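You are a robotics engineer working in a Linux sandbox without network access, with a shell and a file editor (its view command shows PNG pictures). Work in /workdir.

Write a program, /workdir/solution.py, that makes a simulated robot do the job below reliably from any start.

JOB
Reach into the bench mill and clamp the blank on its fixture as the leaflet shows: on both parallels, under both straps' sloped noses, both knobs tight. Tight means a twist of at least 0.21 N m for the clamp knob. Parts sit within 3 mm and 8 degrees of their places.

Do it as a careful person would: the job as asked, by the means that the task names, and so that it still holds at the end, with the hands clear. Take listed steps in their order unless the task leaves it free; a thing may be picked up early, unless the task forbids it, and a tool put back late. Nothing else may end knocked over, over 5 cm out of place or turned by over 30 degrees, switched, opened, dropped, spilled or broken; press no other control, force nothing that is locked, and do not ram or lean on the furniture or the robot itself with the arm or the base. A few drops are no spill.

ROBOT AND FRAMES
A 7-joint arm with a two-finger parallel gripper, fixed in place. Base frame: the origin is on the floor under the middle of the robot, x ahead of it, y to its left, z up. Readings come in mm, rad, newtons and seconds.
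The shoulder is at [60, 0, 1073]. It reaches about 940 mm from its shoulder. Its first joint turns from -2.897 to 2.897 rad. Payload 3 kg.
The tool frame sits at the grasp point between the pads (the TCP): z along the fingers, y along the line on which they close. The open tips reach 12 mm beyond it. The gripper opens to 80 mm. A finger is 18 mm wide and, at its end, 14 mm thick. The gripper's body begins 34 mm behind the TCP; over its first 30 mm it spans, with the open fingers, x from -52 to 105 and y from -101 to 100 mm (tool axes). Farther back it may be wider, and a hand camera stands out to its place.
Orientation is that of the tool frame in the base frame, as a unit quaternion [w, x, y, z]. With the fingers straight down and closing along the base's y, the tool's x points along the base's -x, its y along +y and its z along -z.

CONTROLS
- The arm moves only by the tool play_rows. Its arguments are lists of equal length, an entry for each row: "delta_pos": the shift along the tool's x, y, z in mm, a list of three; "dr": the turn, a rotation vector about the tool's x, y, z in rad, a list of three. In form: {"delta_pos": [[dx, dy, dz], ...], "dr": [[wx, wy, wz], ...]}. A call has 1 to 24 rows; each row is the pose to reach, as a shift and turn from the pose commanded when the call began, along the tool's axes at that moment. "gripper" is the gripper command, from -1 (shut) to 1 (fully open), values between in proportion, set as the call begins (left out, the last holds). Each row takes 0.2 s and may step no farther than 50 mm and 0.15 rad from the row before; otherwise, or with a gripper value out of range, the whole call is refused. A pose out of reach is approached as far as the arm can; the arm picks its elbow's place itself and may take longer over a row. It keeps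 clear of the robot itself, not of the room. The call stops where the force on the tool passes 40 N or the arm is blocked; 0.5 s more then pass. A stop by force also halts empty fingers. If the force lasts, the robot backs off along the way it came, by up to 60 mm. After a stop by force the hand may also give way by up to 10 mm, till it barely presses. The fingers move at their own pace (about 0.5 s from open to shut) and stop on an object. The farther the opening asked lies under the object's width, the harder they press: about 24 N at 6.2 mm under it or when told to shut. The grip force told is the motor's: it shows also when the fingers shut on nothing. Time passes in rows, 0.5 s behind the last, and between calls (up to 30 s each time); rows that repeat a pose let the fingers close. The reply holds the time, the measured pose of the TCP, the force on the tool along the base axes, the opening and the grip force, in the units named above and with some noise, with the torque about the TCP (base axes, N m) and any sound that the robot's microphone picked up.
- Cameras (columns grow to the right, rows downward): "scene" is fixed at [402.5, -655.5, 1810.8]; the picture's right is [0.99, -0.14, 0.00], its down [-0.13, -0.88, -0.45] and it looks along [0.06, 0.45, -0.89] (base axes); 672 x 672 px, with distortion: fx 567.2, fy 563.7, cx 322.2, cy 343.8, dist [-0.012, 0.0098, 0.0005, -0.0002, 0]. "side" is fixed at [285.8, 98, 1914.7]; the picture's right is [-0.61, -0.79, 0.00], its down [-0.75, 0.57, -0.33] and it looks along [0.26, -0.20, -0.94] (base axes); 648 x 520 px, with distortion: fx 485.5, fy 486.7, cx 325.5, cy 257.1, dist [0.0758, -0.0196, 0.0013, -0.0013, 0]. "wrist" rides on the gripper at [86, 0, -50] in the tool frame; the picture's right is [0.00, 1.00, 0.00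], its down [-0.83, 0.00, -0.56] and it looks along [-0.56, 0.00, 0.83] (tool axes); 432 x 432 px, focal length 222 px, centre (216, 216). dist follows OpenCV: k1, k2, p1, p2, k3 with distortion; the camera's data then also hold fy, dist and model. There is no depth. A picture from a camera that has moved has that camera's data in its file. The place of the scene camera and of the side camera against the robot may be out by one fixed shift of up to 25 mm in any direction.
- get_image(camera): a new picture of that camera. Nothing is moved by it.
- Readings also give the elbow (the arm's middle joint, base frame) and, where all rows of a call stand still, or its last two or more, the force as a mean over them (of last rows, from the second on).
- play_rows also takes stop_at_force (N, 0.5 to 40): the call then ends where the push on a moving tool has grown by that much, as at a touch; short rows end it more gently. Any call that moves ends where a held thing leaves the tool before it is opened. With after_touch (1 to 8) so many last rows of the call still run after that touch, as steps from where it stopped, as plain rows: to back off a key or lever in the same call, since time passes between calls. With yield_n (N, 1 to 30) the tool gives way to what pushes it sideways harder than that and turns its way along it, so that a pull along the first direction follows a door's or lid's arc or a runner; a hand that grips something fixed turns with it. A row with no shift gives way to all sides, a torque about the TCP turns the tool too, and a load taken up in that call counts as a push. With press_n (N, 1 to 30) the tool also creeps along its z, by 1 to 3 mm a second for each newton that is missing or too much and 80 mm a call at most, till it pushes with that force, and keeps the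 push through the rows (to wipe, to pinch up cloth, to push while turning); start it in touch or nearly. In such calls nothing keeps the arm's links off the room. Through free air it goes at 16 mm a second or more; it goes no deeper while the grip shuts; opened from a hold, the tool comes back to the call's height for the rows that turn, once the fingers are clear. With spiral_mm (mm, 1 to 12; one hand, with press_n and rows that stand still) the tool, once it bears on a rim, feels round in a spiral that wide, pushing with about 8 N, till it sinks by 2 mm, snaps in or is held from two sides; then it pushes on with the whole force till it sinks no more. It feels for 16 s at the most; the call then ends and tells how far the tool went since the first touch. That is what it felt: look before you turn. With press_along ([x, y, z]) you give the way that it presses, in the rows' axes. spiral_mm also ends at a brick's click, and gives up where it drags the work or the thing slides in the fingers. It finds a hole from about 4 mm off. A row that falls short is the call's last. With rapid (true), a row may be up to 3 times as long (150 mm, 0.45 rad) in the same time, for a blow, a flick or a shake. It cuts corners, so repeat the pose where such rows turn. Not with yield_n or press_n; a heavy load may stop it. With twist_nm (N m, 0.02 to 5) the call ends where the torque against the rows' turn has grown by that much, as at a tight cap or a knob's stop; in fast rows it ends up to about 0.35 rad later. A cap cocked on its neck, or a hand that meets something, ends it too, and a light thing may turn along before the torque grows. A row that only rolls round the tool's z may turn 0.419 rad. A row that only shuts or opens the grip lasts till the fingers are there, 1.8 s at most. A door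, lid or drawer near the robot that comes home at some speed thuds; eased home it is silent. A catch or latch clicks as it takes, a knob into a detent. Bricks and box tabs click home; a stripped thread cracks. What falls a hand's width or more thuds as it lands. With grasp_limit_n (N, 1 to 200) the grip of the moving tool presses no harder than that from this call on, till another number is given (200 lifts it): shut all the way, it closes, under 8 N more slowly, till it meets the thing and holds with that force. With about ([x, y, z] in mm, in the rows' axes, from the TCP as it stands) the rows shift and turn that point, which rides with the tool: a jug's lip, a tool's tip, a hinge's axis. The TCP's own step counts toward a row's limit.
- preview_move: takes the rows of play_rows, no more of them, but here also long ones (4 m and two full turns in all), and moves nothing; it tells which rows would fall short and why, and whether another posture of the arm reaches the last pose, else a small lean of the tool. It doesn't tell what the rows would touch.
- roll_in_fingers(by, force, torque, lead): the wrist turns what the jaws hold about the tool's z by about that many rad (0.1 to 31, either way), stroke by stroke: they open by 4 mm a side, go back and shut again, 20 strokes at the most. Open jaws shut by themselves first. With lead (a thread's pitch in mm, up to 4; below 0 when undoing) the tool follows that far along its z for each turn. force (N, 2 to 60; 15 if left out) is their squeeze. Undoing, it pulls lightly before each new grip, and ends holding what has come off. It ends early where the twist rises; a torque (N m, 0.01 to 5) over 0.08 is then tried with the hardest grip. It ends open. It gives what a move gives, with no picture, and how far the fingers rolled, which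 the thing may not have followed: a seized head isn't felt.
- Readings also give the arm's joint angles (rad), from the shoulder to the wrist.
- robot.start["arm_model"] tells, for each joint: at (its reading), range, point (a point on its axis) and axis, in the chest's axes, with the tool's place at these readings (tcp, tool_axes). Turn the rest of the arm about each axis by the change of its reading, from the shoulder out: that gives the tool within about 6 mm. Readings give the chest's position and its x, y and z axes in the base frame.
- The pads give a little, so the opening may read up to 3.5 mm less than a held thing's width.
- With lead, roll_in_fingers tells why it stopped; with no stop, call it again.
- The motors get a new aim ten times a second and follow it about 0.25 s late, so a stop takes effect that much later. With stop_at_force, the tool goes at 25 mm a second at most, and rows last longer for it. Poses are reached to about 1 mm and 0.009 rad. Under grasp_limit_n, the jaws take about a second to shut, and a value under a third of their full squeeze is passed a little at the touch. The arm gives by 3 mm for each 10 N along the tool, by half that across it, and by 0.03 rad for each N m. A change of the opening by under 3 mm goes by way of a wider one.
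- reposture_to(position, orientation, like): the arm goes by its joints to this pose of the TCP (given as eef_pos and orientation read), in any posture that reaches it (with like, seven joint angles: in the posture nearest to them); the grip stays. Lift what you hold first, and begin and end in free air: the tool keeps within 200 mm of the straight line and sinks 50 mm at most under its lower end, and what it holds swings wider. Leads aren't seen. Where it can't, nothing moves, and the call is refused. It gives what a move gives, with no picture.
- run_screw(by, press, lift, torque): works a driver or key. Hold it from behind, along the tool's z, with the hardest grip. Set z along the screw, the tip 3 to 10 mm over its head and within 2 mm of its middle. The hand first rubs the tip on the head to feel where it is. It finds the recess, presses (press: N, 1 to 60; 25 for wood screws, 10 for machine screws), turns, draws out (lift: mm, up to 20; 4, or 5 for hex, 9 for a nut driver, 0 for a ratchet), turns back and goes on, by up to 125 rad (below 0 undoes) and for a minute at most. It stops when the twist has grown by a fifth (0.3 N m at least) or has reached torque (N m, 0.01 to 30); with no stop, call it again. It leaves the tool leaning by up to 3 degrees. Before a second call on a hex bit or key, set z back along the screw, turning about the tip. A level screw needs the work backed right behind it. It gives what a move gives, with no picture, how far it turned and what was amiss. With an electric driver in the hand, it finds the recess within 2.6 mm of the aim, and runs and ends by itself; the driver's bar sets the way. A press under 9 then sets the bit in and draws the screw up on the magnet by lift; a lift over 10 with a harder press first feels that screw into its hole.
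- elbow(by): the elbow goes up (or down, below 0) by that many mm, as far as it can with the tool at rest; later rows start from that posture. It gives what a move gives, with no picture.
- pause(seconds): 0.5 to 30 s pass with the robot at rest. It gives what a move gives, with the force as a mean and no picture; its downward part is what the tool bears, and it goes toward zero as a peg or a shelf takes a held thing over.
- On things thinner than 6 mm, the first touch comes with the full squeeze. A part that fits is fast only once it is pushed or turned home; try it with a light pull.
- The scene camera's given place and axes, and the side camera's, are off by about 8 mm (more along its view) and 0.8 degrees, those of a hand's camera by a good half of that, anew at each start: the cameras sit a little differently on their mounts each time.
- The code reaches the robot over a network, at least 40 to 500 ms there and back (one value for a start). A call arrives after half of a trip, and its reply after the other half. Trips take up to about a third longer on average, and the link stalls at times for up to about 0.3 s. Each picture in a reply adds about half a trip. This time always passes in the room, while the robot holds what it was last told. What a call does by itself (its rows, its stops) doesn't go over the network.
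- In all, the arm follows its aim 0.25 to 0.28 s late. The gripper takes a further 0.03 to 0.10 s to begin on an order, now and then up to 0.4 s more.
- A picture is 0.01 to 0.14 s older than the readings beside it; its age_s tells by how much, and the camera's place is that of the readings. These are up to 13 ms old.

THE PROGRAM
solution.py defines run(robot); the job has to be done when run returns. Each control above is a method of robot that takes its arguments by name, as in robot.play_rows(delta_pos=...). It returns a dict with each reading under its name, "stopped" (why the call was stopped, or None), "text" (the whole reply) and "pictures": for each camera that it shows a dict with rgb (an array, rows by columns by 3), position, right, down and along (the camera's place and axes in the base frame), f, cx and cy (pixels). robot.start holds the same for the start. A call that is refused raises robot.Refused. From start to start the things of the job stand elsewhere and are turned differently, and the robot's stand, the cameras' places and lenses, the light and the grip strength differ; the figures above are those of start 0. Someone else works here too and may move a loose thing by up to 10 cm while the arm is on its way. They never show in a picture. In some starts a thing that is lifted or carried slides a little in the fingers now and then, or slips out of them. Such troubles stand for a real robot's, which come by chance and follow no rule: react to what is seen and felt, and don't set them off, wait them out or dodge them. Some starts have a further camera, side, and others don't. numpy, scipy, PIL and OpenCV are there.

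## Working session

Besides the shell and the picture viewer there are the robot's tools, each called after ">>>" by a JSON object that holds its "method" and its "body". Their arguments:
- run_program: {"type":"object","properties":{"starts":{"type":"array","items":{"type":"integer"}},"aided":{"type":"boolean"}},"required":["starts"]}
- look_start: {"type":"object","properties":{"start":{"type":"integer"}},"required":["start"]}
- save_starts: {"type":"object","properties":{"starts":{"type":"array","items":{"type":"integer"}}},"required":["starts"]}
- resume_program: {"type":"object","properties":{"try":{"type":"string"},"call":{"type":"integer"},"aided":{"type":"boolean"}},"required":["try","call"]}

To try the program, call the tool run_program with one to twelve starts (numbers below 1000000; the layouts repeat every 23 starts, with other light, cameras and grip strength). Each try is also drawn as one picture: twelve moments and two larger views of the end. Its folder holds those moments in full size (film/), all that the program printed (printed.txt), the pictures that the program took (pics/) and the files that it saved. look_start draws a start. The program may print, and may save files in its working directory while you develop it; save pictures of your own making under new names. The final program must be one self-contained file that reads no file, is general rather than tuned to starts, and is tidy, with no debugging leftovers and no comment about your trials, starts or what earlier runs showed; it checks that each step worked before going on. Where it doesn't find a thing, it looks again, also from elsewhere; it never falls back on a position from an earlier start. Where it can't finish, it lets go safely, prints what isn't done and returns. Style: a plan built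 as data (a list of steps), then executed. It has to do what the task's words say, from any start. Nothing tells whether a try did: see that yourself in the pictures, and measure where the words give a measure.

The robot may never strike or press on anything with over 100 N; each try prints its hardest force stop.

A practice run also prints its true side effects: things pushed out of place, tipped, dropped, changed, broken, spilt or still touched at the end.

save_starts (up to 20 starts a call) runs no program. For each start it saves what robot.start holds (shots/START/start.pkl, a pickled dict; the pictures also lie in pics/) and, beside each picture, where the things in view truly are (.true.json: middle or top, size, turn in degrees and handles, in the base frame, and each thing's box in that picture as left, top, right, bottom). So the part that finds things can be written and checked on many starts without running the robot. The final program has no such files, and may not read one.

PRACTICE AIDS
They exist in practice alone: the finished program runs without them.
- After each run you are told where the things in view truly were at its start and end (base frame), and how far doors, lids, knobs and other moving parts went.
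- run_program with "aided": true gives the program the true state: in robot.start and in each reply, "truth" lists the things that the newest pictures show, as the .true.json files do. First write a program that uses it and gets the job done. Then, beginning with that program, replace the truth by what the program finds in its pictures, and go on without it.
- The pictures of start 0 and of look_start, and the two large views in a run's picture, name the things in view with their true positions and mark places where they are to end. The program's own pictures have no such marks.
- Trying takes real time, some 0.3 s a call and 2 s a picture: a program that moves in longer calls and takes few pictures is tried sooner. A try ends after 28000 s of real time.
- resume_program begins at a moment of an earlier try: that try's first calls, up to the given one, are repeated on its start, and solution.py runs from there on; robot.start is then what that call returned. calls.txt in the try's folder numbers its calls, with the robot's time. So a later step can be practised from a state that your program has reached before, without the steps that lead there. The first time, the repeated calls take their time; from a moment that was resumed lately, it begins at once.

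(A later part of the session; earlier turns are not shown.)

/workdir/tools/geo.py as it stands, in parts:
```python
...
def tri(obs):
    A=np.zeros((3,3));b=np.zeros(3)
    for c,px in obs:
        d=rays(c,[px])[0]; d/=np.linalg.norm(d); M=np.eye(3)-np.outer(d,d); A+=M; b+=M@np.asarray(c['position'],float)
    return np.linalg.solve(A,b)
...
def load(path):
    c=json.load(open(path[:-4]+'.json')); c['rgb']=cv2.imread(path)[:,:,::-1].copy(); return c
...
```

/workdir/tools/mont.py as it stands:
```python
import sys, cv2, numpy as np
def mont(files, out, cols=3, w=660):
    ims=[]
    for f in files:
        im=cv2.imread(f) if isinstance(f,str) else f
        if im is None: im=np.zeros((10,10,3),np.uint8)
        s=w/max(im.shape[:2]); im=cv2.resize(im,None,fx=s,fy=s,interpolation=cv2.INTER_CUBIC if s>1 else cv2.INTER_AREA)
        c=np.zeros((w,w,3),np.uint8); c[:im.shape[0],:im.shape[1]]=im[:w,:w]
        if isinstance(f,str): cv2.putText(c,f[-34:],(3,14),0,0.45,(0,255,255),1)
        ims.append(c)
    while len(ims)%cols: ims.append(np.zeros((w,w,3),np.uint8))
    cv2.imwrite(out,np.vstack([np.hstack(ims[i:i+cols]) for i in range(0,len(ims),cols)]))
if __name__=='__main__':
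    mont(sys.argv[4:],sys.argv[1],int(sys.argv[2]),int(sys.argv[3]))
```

View /workdir/view/m1.png

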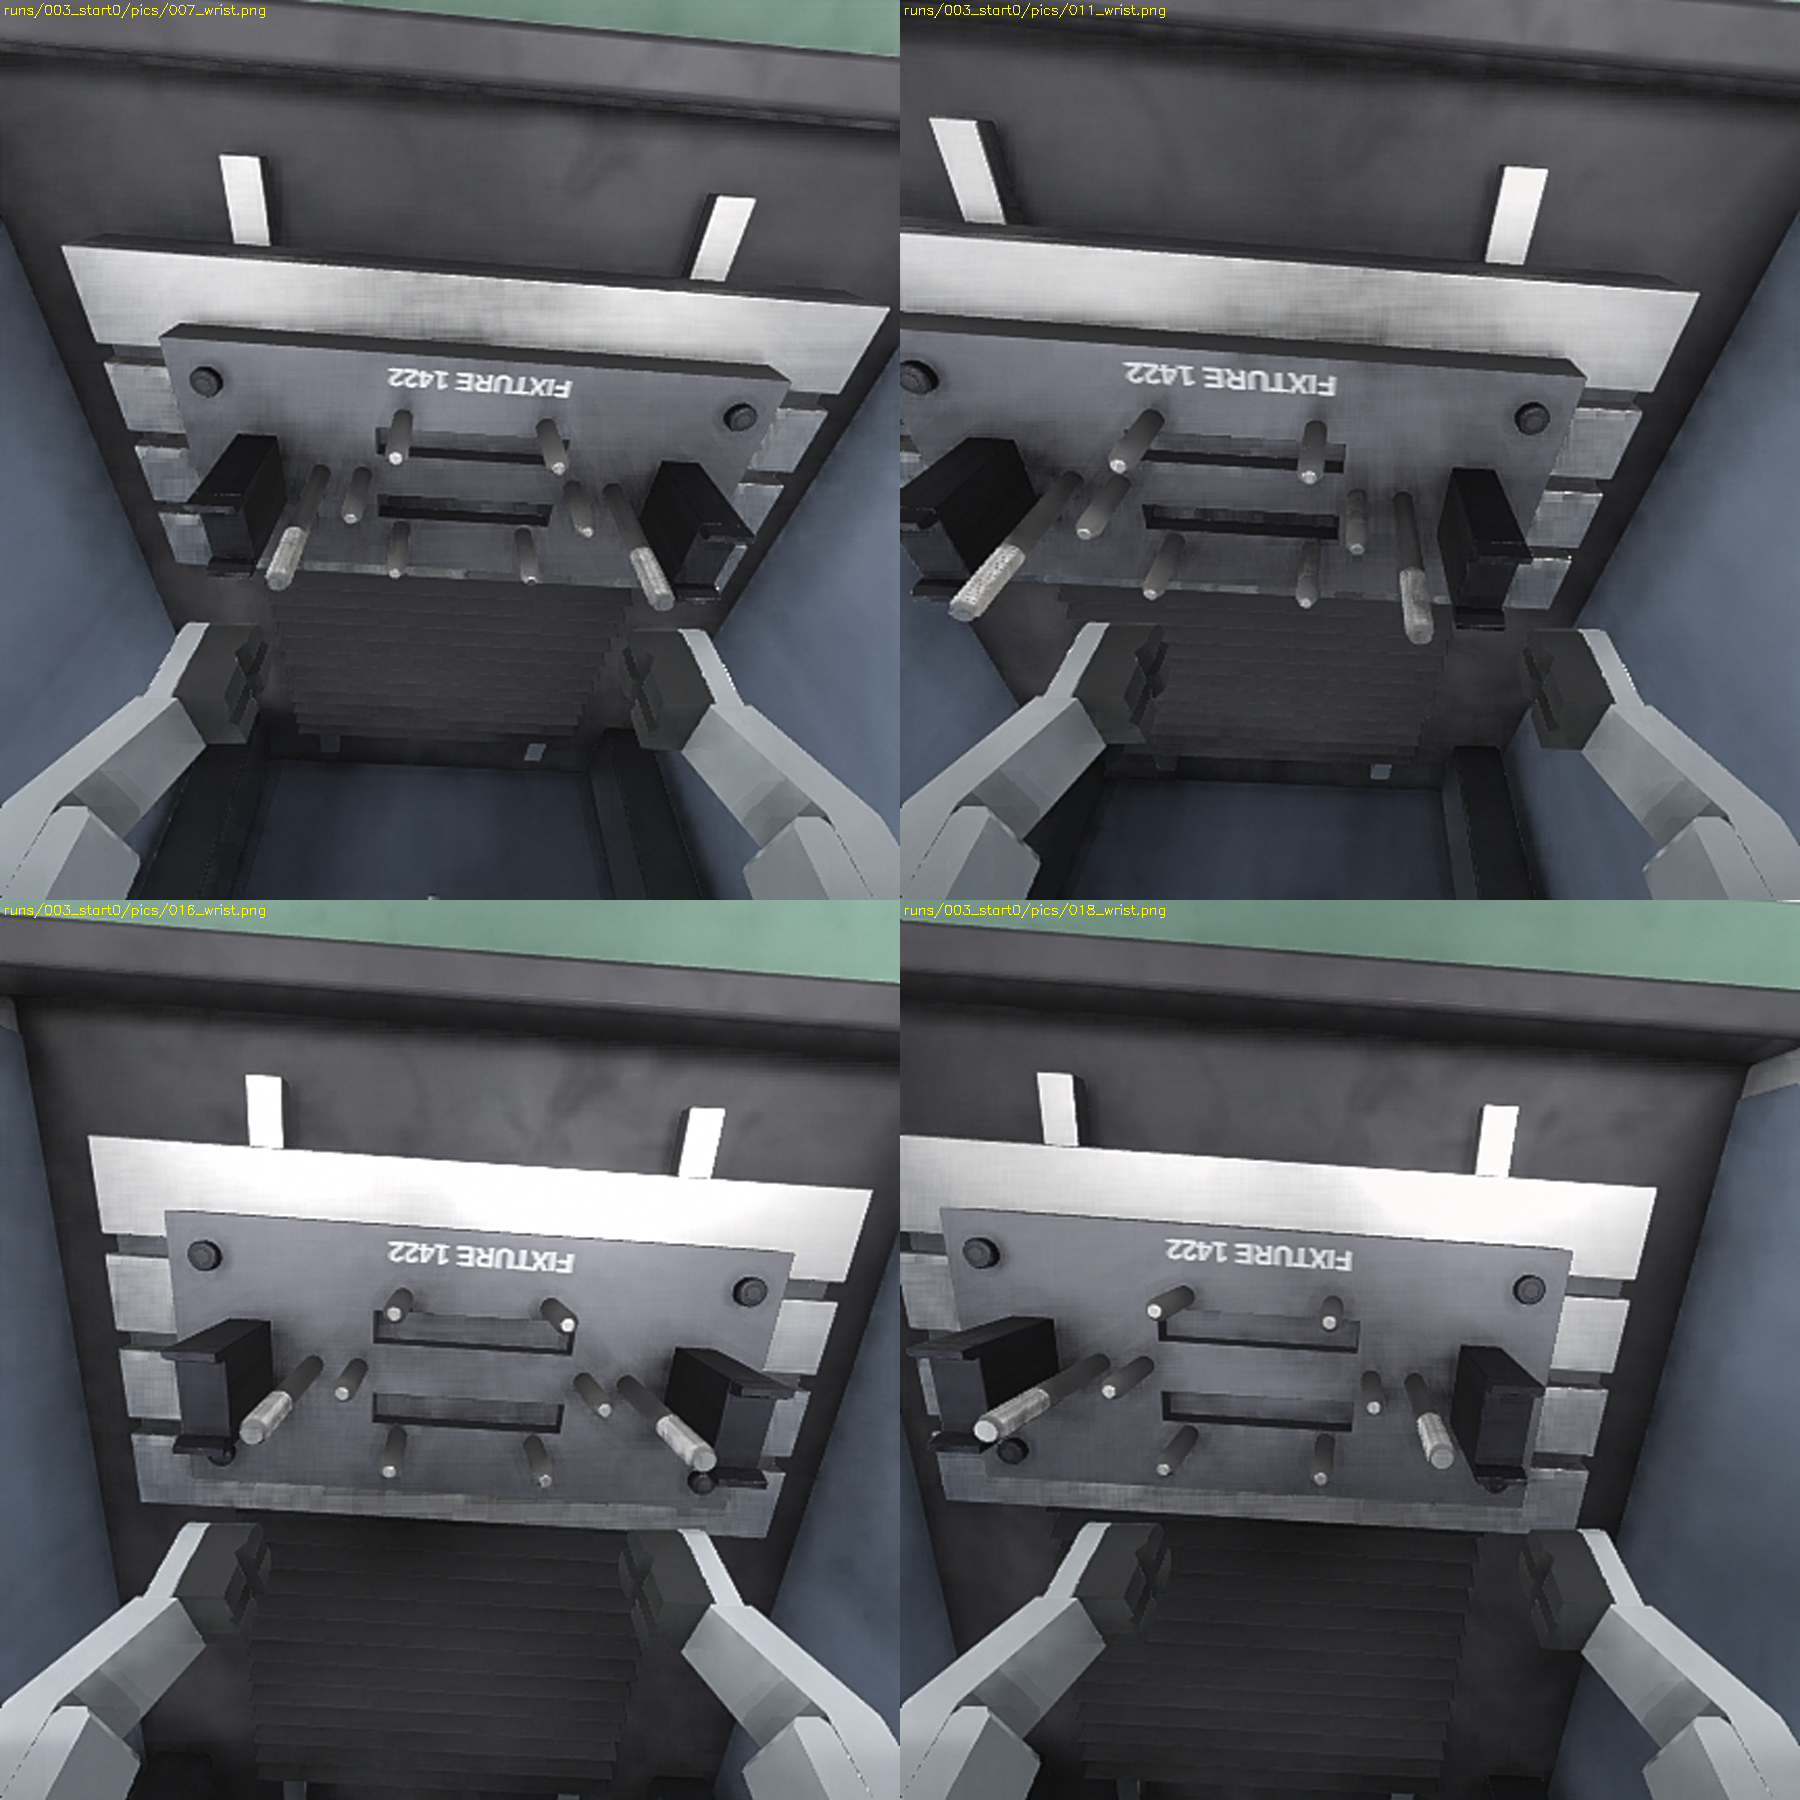

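View /workdir/view/m2.png

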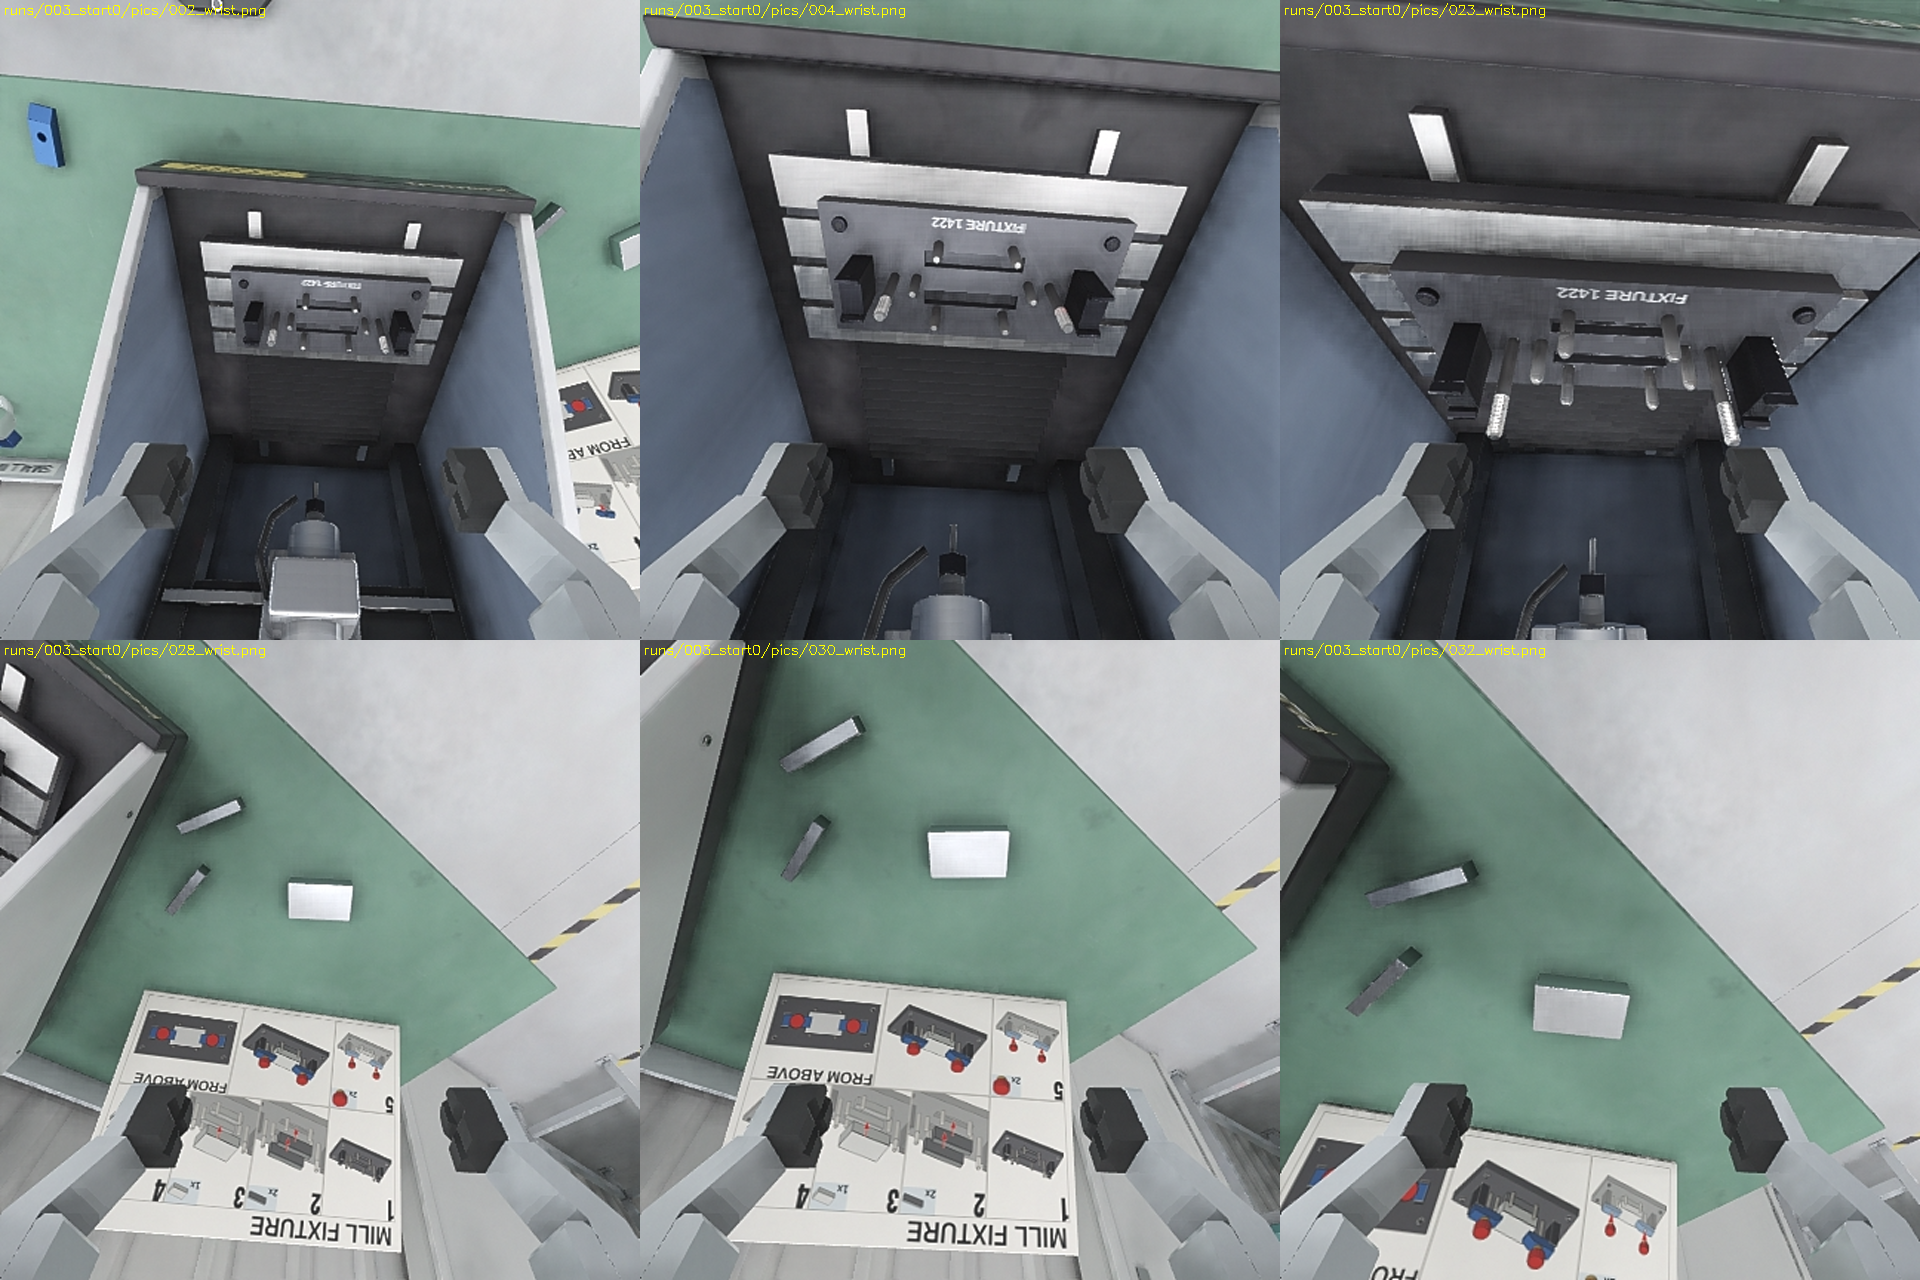

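```bash
cd /workdir/tools; python3 - <<'E'
from geo import *
P='../runs/003_start0/pics/'
cams={k:load(P+f'{k:03d}_wrist.png') for k in (7,11,16,18)}
off={7:(0,0),11:(900,0),16:(0,900),18:(900,900)}
F={'A':{7:(160,337),16:(166,1211),18:(941,1208)},
'B':{7:(791,381),11:(1585,378),16:(794,1254),18:(1572,1251)},
'TL':{7:(62,246),16:(89,1136)},'TR':{7:(889,309),11:(1699,293),16:(872,1191),18:(1656,1188)},
'TBR':{16:(765,1537),18:(1575,1535)},'TBL':{16:(141,1501),18:(946,1499)},
'sL':{7:(277,583),11:(963,611),16:(251,1433),18:(987,1432)},'sR':{7:(661,602),11:(1420,636),16:(704,1461),18:(1443,1459)},
'pFL':{7:(396,458),11:(1118,466),16:(394,1314),18:(1154,1310)},'pFR':{7:(558,468),11:(1309,477),16:(568,1325),18:(1329,1323)},
'pEL':{7:(350,517),11:(1085,533),16:(342,1394),18:(1109,1392)},'pER':{7:(587,532),11:(1357,549),16:(604,1410),18:(1374,1407)},
'pBL':{7:(395,573),11:(1151,594),16:(389,1471),18:(1163,1469)},'pBR':{7:(531,579),11:(1306,603),16:(545,1480),18:(1321,1478)},
'k1':{16:(374,1310),18:(1158,1309)},'k2':{16:(576,1323),18:(1360,1321)},'k3':{16:(572,1355),18:(1358,1353)},'k4':{16:(373,1342),18:(1159,1340)},
'k5':{16:(373,1389),18:(1162,1388)},'k6':{16:(564,1403),18:(1353,1401)},'k7':{16:(561,1432),18:(1352,1430)},'k8':{16:(372,1420),18:(1163,1418)},
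'boltL':{7:(205,383),16:(203,1255),18:(980,1253)},'boltR':{7:(740,419),11:(1532,420),16:(751,1294),18:(1530,1291)},
'earRfi':{16:(729,1386),18:(1491,1384)},'earRfo':{16:(793,1391),18:(1544,1388)},'earRbi':{16:(708,1481),18:(1474,1480)},'earRbo':{16:(766,1485),18:(1526,1483)},
'heelRfi':{16:(679,1348),18:(1461,1346)},'heelRfo':{16:(720,1351),18:(1500,1349)},
'railL':{7:(240,156),11:(955,119),16:(263,1076),18:(1055,1074)},'railR':{7:(737,197),11:(1526,167),16:(708,1108),18:(1501,1106)},
}
s=900/432
X={n:tri([(cams[k],((p[0]-off[k][0]+.5)/s-.5,(p[1]-off[k][1]+.5)/s-.5)) for k,p in o.items()]) for n,o in F.items()}
c=(X['sL']+X['sR'])/2; d=X['B']-X['A']; a=np.arctan2(d[1],d[0]); print(c,np.degrees(a))
R=np.array([[np.cos(a),np.sin(a),0],[-np.sin(a),np.cos(a),0],[0,0,1]])
for n,x in X.items(): print(n,np.round(R@(x-[c[0],c[1],0]),1))
E
cd ..; python3 - <<'E'
import cv2,numpy as np
a=cv2.imread('shots/3/pics/000_scene.png')[120:330,310:520]
b=cv2.imread('shots/22/pics/000_scene.png')[0:210,140:350]
c=cv2.imread('shots/0/pics/000_scene.png')[0:210,160:370]
d=cv2.imread('shots/15/pics/000_scene.png')[90:300,230:440]
e=cv2.imread('shots/8/pics/000_scene.png')[20:230,350:560]
f=cv2.imread('shots/11/pics/000_scene.png')[290:500,462:672]
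cv2.imwrite('view/m1.png',cv2.resize(np.vstack([np.hstack([a,b,c]),np.hstack([d,e,f])]),None,fx=2.6,fy=2.6,interpolation=cv2.INTER_CUBIC))
E
```

```text
[ 654.01427266 -230.75908654  901.67666246] 44.36007501677145
A [-112.7   53.6  841.1]
B [113.7  53.6 843. ]
TL [-147.5   77.7  825.6]
TR [148.7  78.1 827.1]
TBR [153.7 -84.2 820.5]
TBL [-147.3  -78.4  826.5]
sL [-6.120e+01  1.000e-01  9.013e+02]
sR [ 6.120e+01 -1.000e-01  9.021e+02]
pFL [-27.4  28.4 870.6]
pFR [ 27.8  27.9 870.2]
pEL [-4.420e+01 -4.000e-01  8.697e+02]
pER [4.420e+01 1.000e-01 8.711e+02]
pBL [-27.3 -27.7 871.2]
pBR [ 27.7 -27.8 871.3]
k1 [-38.6  21.7 838.4]
k2 [ 38.9  22.2 840.1]
k3 [ 39.    9.5 840.7]
k4 [-38.7   9.3 838.9]
k5 [-38.3 -10.2 839.8]
k6 [ 38.4 -10.4 841.6]
k7 [ 38.8 -23.1 841.9]
k8 [-38.4 -23.4 840.4]
boltL [-98.3  39.3 845.9]
boltR [ 99.7  38.5 846. ]
earRfi [ 81.2  12.1 873.6]
earRfo [ 93.5  15.7 884.3]
earRbi [ 79.  -20.  878.6]
earRbo [ 93.6 -16.5 884.6]
heelRfi [ 77.3  16.4 845.9]
heelRfo [ 91.   17.1 849. ]
railL [-92.1 107.9 797.7]
railR [ 92.7 107.9 799.9]
```

View /workdir/view/m1.png

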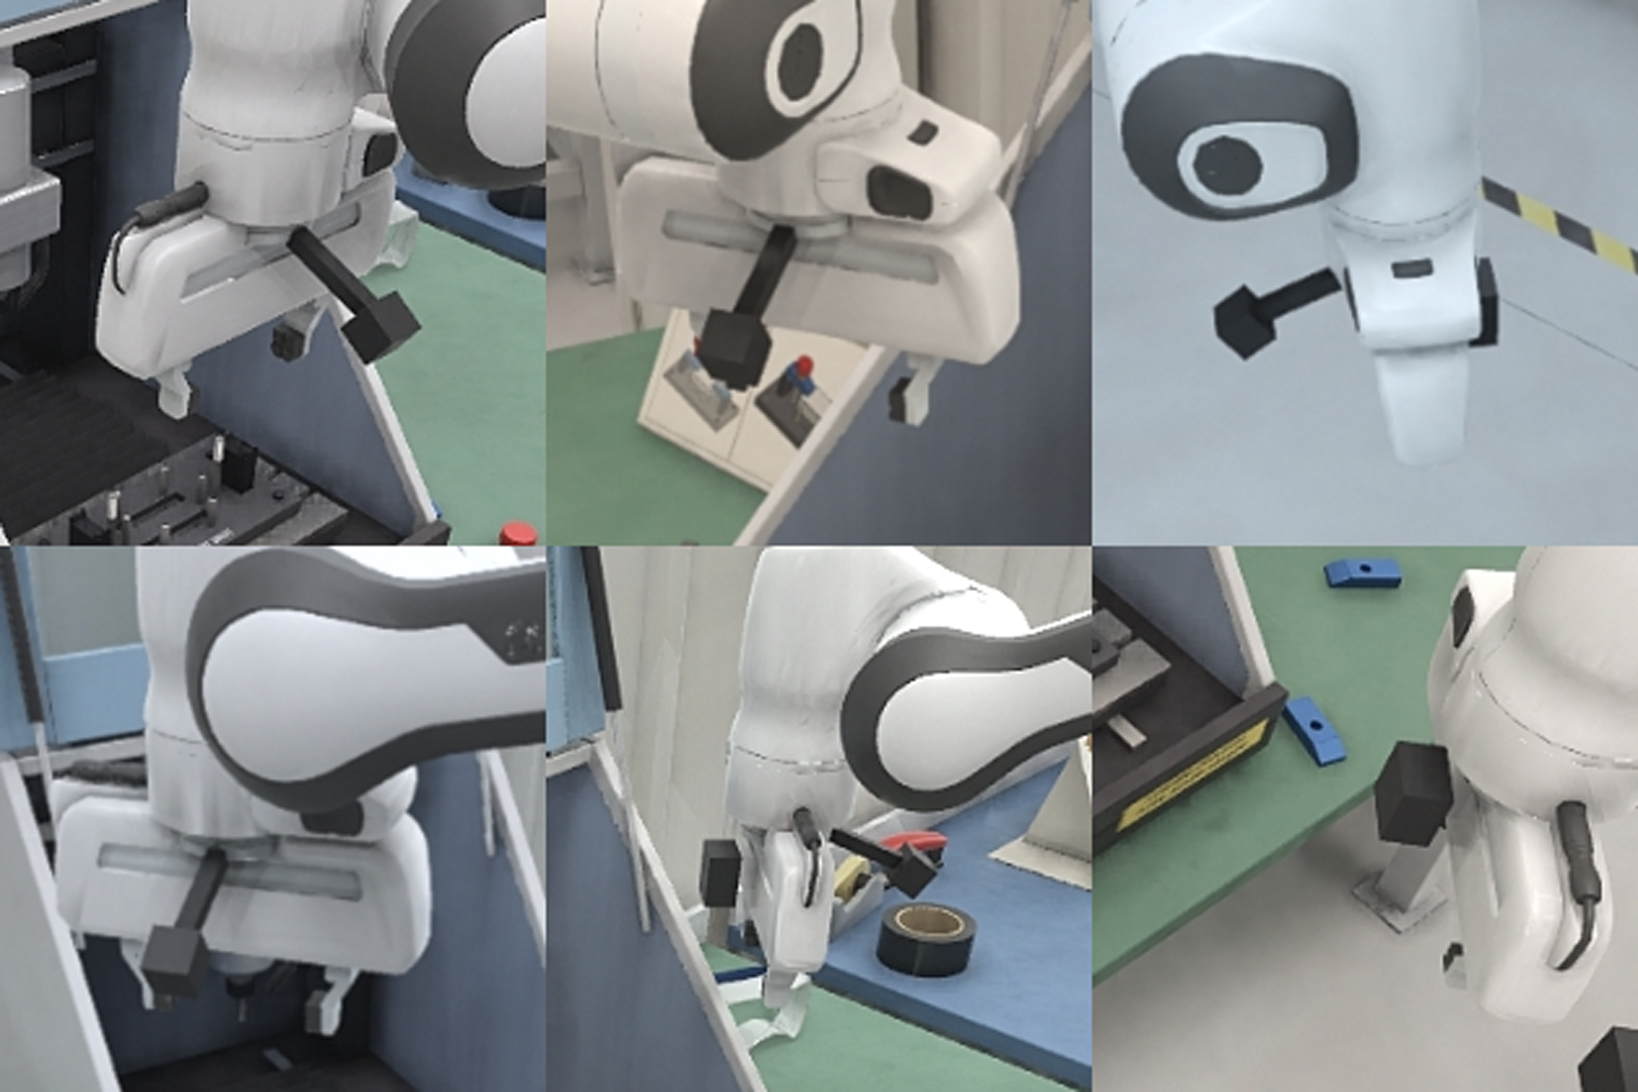

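```bash
cd /workdir; cat > tools/base.py <<'E'
import numpy as np, pickle
from scipy.spatial.transform import Rotation as Rot
def quat(q): return Rot.from_quat([q[1],q[2],q[3],q[0]]).as_matrix()
def down(yaw,pitch=0.0,roll=0.0):
    c,s=np.cos(yaw),np.sin(yaw)
    R=np.array([[-c,-s,0],[-s,c,0],[0,0,-1.]])
    return R@Rot.from_rotvec([0,-pitch,0]).as_matrix()@Rot.from_rotvec([roll,0,0]).as_matrix()
class Arm:
    def __init__(s,robot):
        s.r=robot; s.see(robot.start); s.log=[]
    def see(s,r):
        s.last=r; s.p=np.array(r['eef_pos'],float); s.R=quat(r['orientation']); return r
    def go(s,p,R=None,step=40,ang=0.13,say=True,**kw):
        p=np.array(p,float); R=s.R if R is None else R
        for _ in range(3):
            d=s.R.T@(p-s.p); w=Rot.from_matrix(s.R.T@R).as_rotvec()
            n=max(1,int(np.ceil(max(np.linalg.norm(d)/step,np.linalg.norm(w)/ang))))
            m=min(n,22); f=np.arange(1,m+1)/n
            if m==n: f=np.r_[f,1]
            r=s.see(s.r.play_rows(delta_pos=[(d*t).tolist() for t in f],dr=[(w*t).tolist() for t in f],**kw))
            if say: print('go',np.round(p,1),'err',np.round(s.p-p,1),np.round(Rot.from_matrix(s.R@R.T).as_rotvec(),4),r['stopped'],r['wrist_force'],r['joint angles'],r['width'])
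            if r['stopped']: print(r['text'])
            if m==n or r['stopped']: return r
    def pic(s,cam='wrist',tag=''):
        r=s.r.get_image(camera=cam); c=dict(r['pictures'][cam]); c.update(p=s.p,R=s.R,tag=tag,width=s.last['width'],cam=cam,q=s.last['joint angles']); s.log.append(c); return c
    def save(s): pickle.dump(s.log,open('log.pkl','wb'))
E
cat tools/base.py > solution.py; cat >> solution.py <<'E'
def run(robot):
    a=Arm(robot); yaw=np.radians(-45.6); F=np.array([654,-231,841.])
    u=np.array([np.cos(yaw),np.sin(yaw),0]); l=np.array([-u[1],u[0],0]); z=np.array([0,0,1.]); h=np.pi/2
    a.go(F-u*230+z*330,down(yaw,0.3)); a.pic()
    a.go(F-u*100+z*280,down(yaw)); a.pic()
    a.go(F+z*160,down(yaw)); a.pic()
    for i in range(4): a.go(F+z*100,down(yaw))
    a.pic()
    for i in range(3): a.go(F+z*100+l*0.5,down(yaw+0.004))
    a.go(F+z*90+u*30,down(yaw,-0.35)); a.pic()
    a.go(F+z*90-u*20,down(yaw,0.25)); a.pic()
    for sg in (1,-1):
        a.go(F+z*110,down(yaw+sg*h/2)); a.pic()
        for i in range(3): a.go(F+z*110,down(yaw+sg*h))
        a.pic()
        a.go(F+z*80+sg*l*20,down(yaw+sg*h)); a.pic(); a.pic('scene'); a.pic('side')
        a.go(F+z*80+sg*l*20,down(yaw+sg*h,-0.25)); a.pic()
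        a.go(F+z*100-u*30,down(yaw+sg*h,0,sg*0.25)); a.pic()
        a.go(F+z*110,down(yaw))
    a.go(F-u*230+z*330,down(yaw,0.3))
    a.go(F-u*230+z*300+l*330,down(yaw-0.6,0.3)); a.pic(); a.pic('side')
    a.go(F-u*230+z*400+l*330,down(yaw-0.6,0.8)); a.pic()
    a.go(F-u*230+z*330,down(yaw,0.7)); a.pic(); a.pic('scene')
    a.go(F-u*230+z*300-l*350,down(yaw+0.6,0.3)); a.pic()
    a.go(F-u*230+z*400-l*350,down(yaw+0.6,0.8)); a.pic()
    S=np.array([294,-351,747.])
    a.go(S+z*200,down(yaw)); a.pic()
    y=np.radians(-55)
    a.go(S+z*60,down(y)); a.pic()
    a.go(S+z*12,down(y)); a.pic()
    a.go(S+z*30,down(y)); a.go(S+z*30,down(y+h)); a.pic()
    a.go(S+z*12,down(y+h)); a.pic()
    a.go(S+z*100,down(y+h)); 
    a.go(S+z*100,down(yaw)); 
    Kn=np.array([523,-603,752.])
    a.go(Kn+z*100-l*20,down(yaw+h)); a.pic()
    a.go(Kn+z*15,down(yaw+h)); a.pic()
    a.go(Kn+z*15,down(yaw+h),gripper=-1,grasp_limit_n=20); a.go(Kn+z*15,down(yaw+h)); a.pic()
    a.go(Kn+z*60,down(yaw+h)); a.pic(); a.pic('scene')
    a.go(Kn+z*15,down(yaw+h)); a.go(Kn+z*15,down(yaw+h),gripper=1); a.go(Kn+z*100,down(yaw+h))
    for g in (0.5,0,-0.5,-1): a.go(a.p,gripper=g); a.pic()
    a.save()
E
```

```text
(no output)
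```

>>> {"method": "run_program", "body": {"starts": [0]}}

```text
start 0: the program ran to its end; ended at 109 s after 95 calls; force stops 0; side effects: none; picture: runs/004_start0/film.png
truly, at the start (base frame, mm): short blank middle [879.0, 141.0, 751.0], turned 82.0 degrees; short parallel middle [767.0, 29.0, 752.0], turned 105.0 degrees; clamp strap middle [473.0, -425.0, 747.0], turned -67.0 degrees; short parallel middle [852.0, -26.0, 752.0], turned -50.0 degrees; clamp strap middle [294.0, -351.0, 747.0], turned -55.0 degrees; clamp knob middle [533.0, -505.0, 752.0], turned -101.0 degrees; clamp knob middle [523.0, -603.0, 752.0], turned -39.0 degrees
truly, at the end (base frame, mm): short blank middle [879.0, 141.0, 751.0], turned 82.0 degrees; short parallel middle [767.0, 29.0, 752.0], turned 105.0 degrees; clamp strap middle [473.0, -425.0, 747.0], turned -67.0 degrees; short parallel middle [852.0, -26.0, 752.0], turned -50.0 degrees; clamp strap middle [294.0, -351.0, 747.0], turned -55.0 degrees; clamp knob middle [533.0, -505.0, 752.0], turned -101.0 degrees; clamp knob middle [521.0, -604.0, 752.0], turned -39.0 degrees; oil can middle [672.0, -756.0, 833.0], turned -115.0 degrees; safety goggles middle [424.0, -933.0, 777.0], turned -150.0 degrees
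-2.36, 2.499, -1.182, 0.45, 0.817] 80.3
go [ 294. -351.  777.] err [-0.4  0.1  0.1] [-0.0009 -0.0018 -0.0049] None [0.2, -0.6, -0.4] [1.114, -0.565, -2.292, 2.524, -1.112, 0.464, 0.766] 80.3
go [ 294. -351.  777.] err [ 0.5  0.1 -0.1] [-0.0031  0.0032  0.0048] None [-0.2, 0.0, -0.3] [0.953, -0.705, -2.142, 2.503, -1.267, 0.613, -0.73] 80.3
go [ 294. -351.  759.] err [-0.8  0.6 -0.3] [0.0057 0.0018 0.0029] None [0.0, 0.0, -0.4] [0.995, -0.749, -2.201, 2.48, -1.321, 0.606, -0.698] 80.3
go [ 294. -351.  847.] err [-0.2 -0.8  0.5] [ 0.      0.     -0.0034] None [0.7, 0.1, 0.0] [0.691, -0.586, -1.82, 2.574, -1.014, 0.684, -0.888] 80.3
go [ 294. -351.  847.] err [ 0.6 -0.2  0.6] [-0.0008 -0.0018 -0.0008] None [-0.4, 0.2, -0.3] [0.85, -0.335, -1.95, 2.616, -0.691, 0.496, 0.305] 80.3
go [ 508.7 -617.   852. ] err [ 0.7  0.7 -0.4] [0.0019 0.0008 0.002 ] None [-0.5, 0.3, 0.5] [1.655, -1.223, -2.157, 1.121, -0.97, 1.246, -1.351] 80.3
go [ 523. -603.  767.] err [-0.4 -0.4  0. ] [0.     0.     0.0002] None [-0.3, 0.0, -0.5] [1.709, -1.351, -2.211, 1.08, -1.033, 1.147, -1.319] 80.3
go [ 523. -603.  767.] err [ 0.1  0.2 -0.1] [0.     0.     0.0002] None [-0.7, 0.0, 0.3] [1.71, -1.351, -2.211, 1.08, -1.033, 1.145, -1.318] 31.4
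go [ 523. -603.  767.] err [ 0.1  0.2 -0.1] [0.     0.     0.0002] None [0.3, 0.5, -0.1] [1.71, -1.351, -2.211, 1.08, -1.033, 1.145, -1.318] 31.4
go [ 523. -603.  812.] err [0.3 0.2 0.5] [0.     0.     0.0002] None [0.7, 0.0, -0.7] [1.693, -1.264, -2.204, 1.126, -0.979, 1.182, -1.321] 31.4
go [ 523. -603.  767.] err [-1.5 -0.7 -0.2] [0.     0.     0.0002] None [0.5, 0.1, 0.1] [1.716, -1.34, -2.234, 1.084, -1.009, 1.134, -1.325] 31.4
go [ 523. -603.  767.] err [ 0.6  0.  -0.4] [0.     0.     0.0002] None [-0.6, 0.6, 0.0] [1.721, -1.342, -2.234, 1.077, -1.009, 1.136, -1.325] 79.6
go [ 523. -603.  852.] err [-0.1  0.2  0.8] [0.     0.     0.0002] None [-0.4, 0.9, -0.5] [1.669, -1.213, -2.159, 1.143, -0.97, 1.237, -1.318] 79.6
go [ 522.9 -602.8  852.8] err [ 0.1  0.  -0.1] [0. 0. 0.] None [0.2, -0.2, 0.1] [1.669, -1.213, -2.159, 1.143, -0.97, 1.237, -1.318] 60.0
go [ 523.  -602.8  852.7] err [0. 0. 0.] [0. 0. 0.] None [-0.3, 0.2, 0.6] [1.669, -1.213, -2.159, 1.143, -0.97, 1.237, -1.318] 40.2
go [ 523.  -602.8  852.7] err [0. 0. 0.] [0. 0. 0.] None [-1.5, 0.1, -0.3] [1.669, -1.213, -2.159, 1.143, -0.97, 1.237, -1.318] 20.3
go [ 523.  -602.8  852.7] err [0. 0. 0.] [0. 0. 0.] None [-0.6, -1.0, -0.9] [1.669, -1.213, -2.159, 1.143, -0.97, 1.237, -1.318] 0.0
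```

```bash
cd /workdir; cut -c1-175 runs/004_start0/printed.txt | head -42; python3 - <<'E'
import pickle,cv2,sys
sys.path.insert(0,'tools')
from mont import mont
L=pickle.load(open('runs/004_start0/log.pkl','rb'))
print([(i,c['cam']) for i,c in enumerate(L)])
ims=[]
for i,c in enumerate(L):
    im=c['rgb'][:,:,::-1].copy(); cv2.putText(im,str(i),(5,25),0,0.8,(0,255,255),2); ims.append(im)
mont(ims[20:],'view/m1.png',5,390)
E
```

```text
go [ 493.1  -66.7 1171. ] err [-0.3 -0.  -0.2] [ 0.0009 -0.0032 -0.0015] None [-0.2, -0.2, 0.2] [-0.208, -0.529, 0.105, 2.405, -0.157, 1.03, 0.75] 80.3
go [ 584.  -159.6 1121. ] err [-0.3 -0.5 -0.4] [-0.0029  0.0034  0.0011] None [0.6, -0.8, -0.5] [-0.248, -0.031, -0.047, 1.977, -0.005, 1.199, 0.501] 80.3
go [ 654. -231. 1001.] err [ 0.4 -0.3 -0.9] [-0.0011  0.0026  0.0011] None [-0.3, -0.7, -0.1] [-0.297, 0.337, -0.082, 1.803, 0.03, 1.005, 0.403] 80.3
go [ 654. -231.  941.] err [0.5 1.2 0.8] [-0.0018  0.0008  0.0011] None [0.1, 0.1, 0.6] [-0.295, 0.41, -0.08, 1.854, 0.038, 0.881, 0.4] 80.3
go [ 654. -231.  941.] err [0.4 0.4 0. ] [ 0.0082 -0.0013  0.0011] None [0.0, -0.1, -0.5] [-0.3, 0.412, -0.077, 1.852, 0.049, 0.881, 0.391] 80.3
go [ 654. -231.  941.] err [-0.6 -0.5  0.1] [-0.0018  0.0008 -0.0079] None [-0.7, -0.1, 0.3] [-0.297, 0.408, -0.082, 1.857, 0.04, 0.878, 0.405] 80.3
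go [ 654. -231.  941.] err [ 0.5  0.4 -0.1] [-0.0018  0.0008  0.0011] None [-0.2, 0.7, -0.4] [-0.297, 0.412, -0.08, 1.854, 0.038, 0.878, 0.398] 80.3
go [ 654.4 -230.7  941. ] err [0.3 0.1 1. ] [-0.0023 -0.0055  0.006 ] None [-0.2, 0.2, 0.6] [-0.297, 0.408, -0.08, 1.859, 0.04, 0.873, 0.393] 80.3
go [ 654.4 -230.7  941. ] err [-0.9  0.1 -0.7] [ 0.0018 -0.0008 -0.0029] None [-0.3, 0.2, -0.4] [-0.298, 0.41, -0.079, 1.857, 0.045, 0.878, 0.393] 80.3
go [ 654.4 -230.7  941. ] err [ 0.3 -0.2  0.1] [ 0.0026  0.0011 -0.0003] None [0.0, 0.3, -0.5] [-0.298, 0.412, -0.079, 1.852, 0.045, 0.881, 0.393] 80.3
go [ 675.  -252.4  931. ] err [-0.4  0.7  0. ] [-0.0066 -0.0027 -0.0001] None [1.3, -0.4, 1.0] [-0.391, 0.705, -0.045, 1.353, 0.148, 1.41, 0.318] 80.3
go [ 640.  -216.7  931. ] err [-0.1  0.1  0.6] [ 0.0059  0.0018 -0.0003] None [-0.9, -0.2, -0.1] [-0.19, 0.309, -0.159, 2.119, -0.12, 0.501, 0.559] 80.3
go [ 654. -231.  951.] err [ 0.8 -1.2 -1. ] [0.     0.004  0.0025] None [0.0, 0.0, 0.1] [-0.393, 0.4, 0.023, 1.841, -0.012, 0.902, -0.356] 80.3
go [ 654. -231.  951.] err [0.5 0.9 0.2] [-0.0008  0.0019  0.0002] None [-0.3, 0.1, 0.4] [-0.49, 0.4, 0.133, 1.847, -0.068, 0.902, -1.101] 80.3
go [ 654. -231.  951.] err [-0.8 -0.4  0.2] [-0.0014 -0.0071 -0.0017] None [-0.4, 0.6, 0.0] [-0.494, 0.393, 0.133, 1.859, -0.065, 0.888, -1.105] 80.3
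go [ 654. -231.  951.] err [ 0.1 -0.5  0.1] [-0.0008  0.0019 -0.0017] None [-0.3, -0.6, 0.4] [-0.49, 0.4, 0.131, 1.845, -0.066, 0.902, -1.101] 80.3
go [ 668.3 -217.   921. ] err [-0.7  1.6 -0.1] [-0.0008  0.0019 -0.0017] None [0.0, -0.9, 0.1] [-0.463, 0.464, 0.133, 1.831, -0.08, 0.855, -1.063] 80.3
go [ 668.3 -217.   921. ] err [-0.6 -0.9 -0.2] [ 0.0034 -0.0058  0.0065] None [0.7, 0.6, 0.8] [-0.34, 0.52, 0.054, 1.714, -0.281, 1.042, -0.916] 80.3
go [ 633.  -209.6  941. ] err [1.4 0.3 0.7] [-0.0006  0.004  -0.0024] None [-0.3, 0.2, -1.2] [-0.405, 0.271, 0.065, 2.14, -0.257, 0.525, -0.906] 80.3
go [ 654. -231.  951.] err [-0.2 -0.5 -0.6] [ 0.0016  0.0037 -0.0034] None [-0.3, -0.2, -0.4] [-0.272, 0.4, -0.108, 1.845, 0.054, 0.906, 0.393] 80.3
go [ 654. -231.  951.] err [0.2 0.  0.2] [-0.     -0.0028  0.002 ] None [-0.4, -0.4, 0.6] [-0.164, 0.403, -0.227, 1.852, 0.113, 0.897, 1.134] 80.3
go [ 654. -231.  951.] err [0.2 0.2 0.1] [-0.0029 -0.0034  0.002 ] None [0.7, -0.2, -0.1] [-0.086, 0.412, -0.311, 1.85, 0.154, 0.901, 1.897] 80.3
go [ 654. -231.  951.] err [0.3 0.2 0.2] [-0.0004  0.0063  0.0028] None [0.6, 1.0, 0.1] [-0.087, 0.415, -0.311, 1.841, 0.152, 0.913, 1.897] 80.3
go [ 654. -231.  951.] err [-1.2 -0.8 -0.9] [ 0.006  -0.004  -0.0061] None [0.0, -0.2, 0.3] [-0.091, 0.412, -0.309, 1.852, 0.164, 0.901, 1.894] 80.3
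go [ 639.7 -245.   921. ] err [ 0.9  0.1 -0.1] [-0.0029 -0.0034  0.002 ] None [-1.4, 0.2, 0.4] [-0.11, 0.438, -0.311, 1.897, 0.175, 0.829, 1.852] 80.3
go [ 639.7 -245.   921. ] err [-0.   0.4  0.4] [-0.005   0.0011 -0.0004] None [0.3, 0.0, -0.3] [-0.248, 0.4, -0.202, 1.962, 0.459, 0.752, 1.602] 80.3
go [ 633.  -209.6  941. ] err [-0.5 -0.2  0.5] [0.0062 0.0031 0.0021] None [0.3, 0.4, -0.2] [0.047, 0.286, -0.389, 2.149, -0.002, 0.51, 2.051] 80.3
go [ 654. -231.  951.] err [-0.1  0.   0.6] [ 0.0008  0.0018 -0.0008] None [-0.4, 0.0, -0.5] [-0.281, 0.396, -0.098, 1.847, 0.049, 0.902, 0.394] 80.3
go [ 493.1  -66.7 1171. ] err [-0.3  0.9 -2.2] [-0.0059 -0.0025  0.0014] None [0.0, -0.6, 0.1] [-0.134, -0.522, 0.047, 2.407, -0.204, 1.033, 0.787] 80.3
go [ 728.9  164.2 1141. ] err [ 0.3 -0.4  0.8] [0.0047 0.0026 0.0009] None [-0.4, -0.7, 0.4] [0.079, 0.49, 0.344, 1.236, -0.449, 1.515, 1.827] 80.3
go [ 728.9  164.2 1241. ] err [-0.5  0.4  0.9] [-0.0008 -0.0002 -0.0042] None [-0.8, -0.8, 0.8] [0.38, 0.642, 0.185, 0.838, -0.901, 1.888, 1.745] 80.3
go [ 493.1  -66.7 1171. ] err [-0.1  0.7 -1. ] [-0.0008  0.0006  0.0017] None [0.2, 0.1, 0.7] [0.047, -0.642, -0.068, 2.595, -0.75, 0.794, 1.21] 80.3
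go [ 243.  -311.6 1141. ] err [ 1.5 -1.8  0.1] [-0.0012 -0.0024  0.0013] None [-0.6, -0.6, -1.2] [0.009, -1.227, -0.836, 2.567, -0.71, 1.335, -0.22] 80.3
go [ 243.  -311.6 1241. ] err [-0.9  1.1  0. ] [ 0.0006 -0.0032 -0.0017] None [0.1, 0.3, -0.2] [-0.031, -1.489, -0.785, 2.595, -0.646, 1.089, -0.246] 80.3
go [ 294. -351.  947.] err [-0.4 -0.6 -0.1] [-0.0011  0.0026 -0.0008] None [0.5, 0.8, -0.5] [0.274, -0.555, -1.293, 2.581, -0.728, 0.876, 0.342] 80.3
go [ 294. -351.  807.] err [ 0.3 -0.2 -0.8] [ 0.0018 -0.0009  0.004 ] None [0.2, -0.1, -0.4] [1.007, -0.49, -2.159, 2.564, -0.977, 0.49, 0.663] 80.3
go [ 294. -351.  759.] err [-0.6  0.6  0.5] [ 0.      0.     -0.0032] None [-0.4, 0.7, 1.0] [1.168, -0.611, -2.36, 2.499, -1.182, 0.45, 0.817] 80.3
go [ 294. -351.  777.] err [-0.4  0.1  0.1] [-0.0009 -0.0018 -0.0049] None [0.2, -0.6, -0.4] [1.114, -0.565, -2.292, 2.524, -1.112, 0.464, 0.766] 80.3
go [ 294. -351.  777.] err [ 0.5  0.1 -0.1] [-0.0031  0.0032  0.0048] None [-0.2, 0.0, -0.3] [0.953, -0.705, -2.142, 2.503, -1.267, 0.613, -0.73] 80.3
go [ 294. -351.  759.] err [-0.8  0.6 -0.3] [0.0057 0.0018 0.0029] None [0.0, 0.0, -0.4] [0.995, -0.749, -2.201, 2.48, -1.321, 0.606, -0.698] 80.3
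go [ 294. -351.  847.] err [-0.2 -0.8  0.5] [ 0.      0.     -0.0034] None [0.7, 0.1, 0.0] [0.691, -0.586, -1.82, 2.574, -1.014, 0.684, -0.888] 80.3
go [ 294. -351.  847.] err [ 0.6 -0.2  0.6] [-0.0008 -0.0018 -0.0008] None [-0.4, 0.2, -0.3] [0.85, -0.335, -1.95, 2.616, -0.691, 0.496, 0.305] 80.3
[(0, 'wrist'), (1, 'wrist'), (2, 'wrist'), (3, 'wrist'), (4, 'wrist'), (5, 'wrist'), (6, 'wrist'), (7, 'wrist'), (8, 'wrist'), (9, 'scene'), (10, 'side'), (11, 'wrist'), (12, 'wrist'), (13, 'wrist'), (14, 'wrist'), (15, 'wrist'), (16, 'scene'), (17, 'side'), (18, 'wrist'), (19, 'wrist'), (20, 'wrist'), (21, 'side'), (22, 'wrist'), (23, 'wrist'), (24, 'scene'), (25, 'wrist'), (26, 'wrist'), (27, 'wrist'), (28, 'wrist'), (29, 'wrist'), (30, 'wrist'), (31, 'wrist'), (32, 'wrist'), (33, 'wrist'), (34, 'wrist'), (35, 'wrist'), (36, 'scene'), (37, 'wrist'), (38, 'wrist'), (39, 'wrist'), (40, 'wrist')]
```

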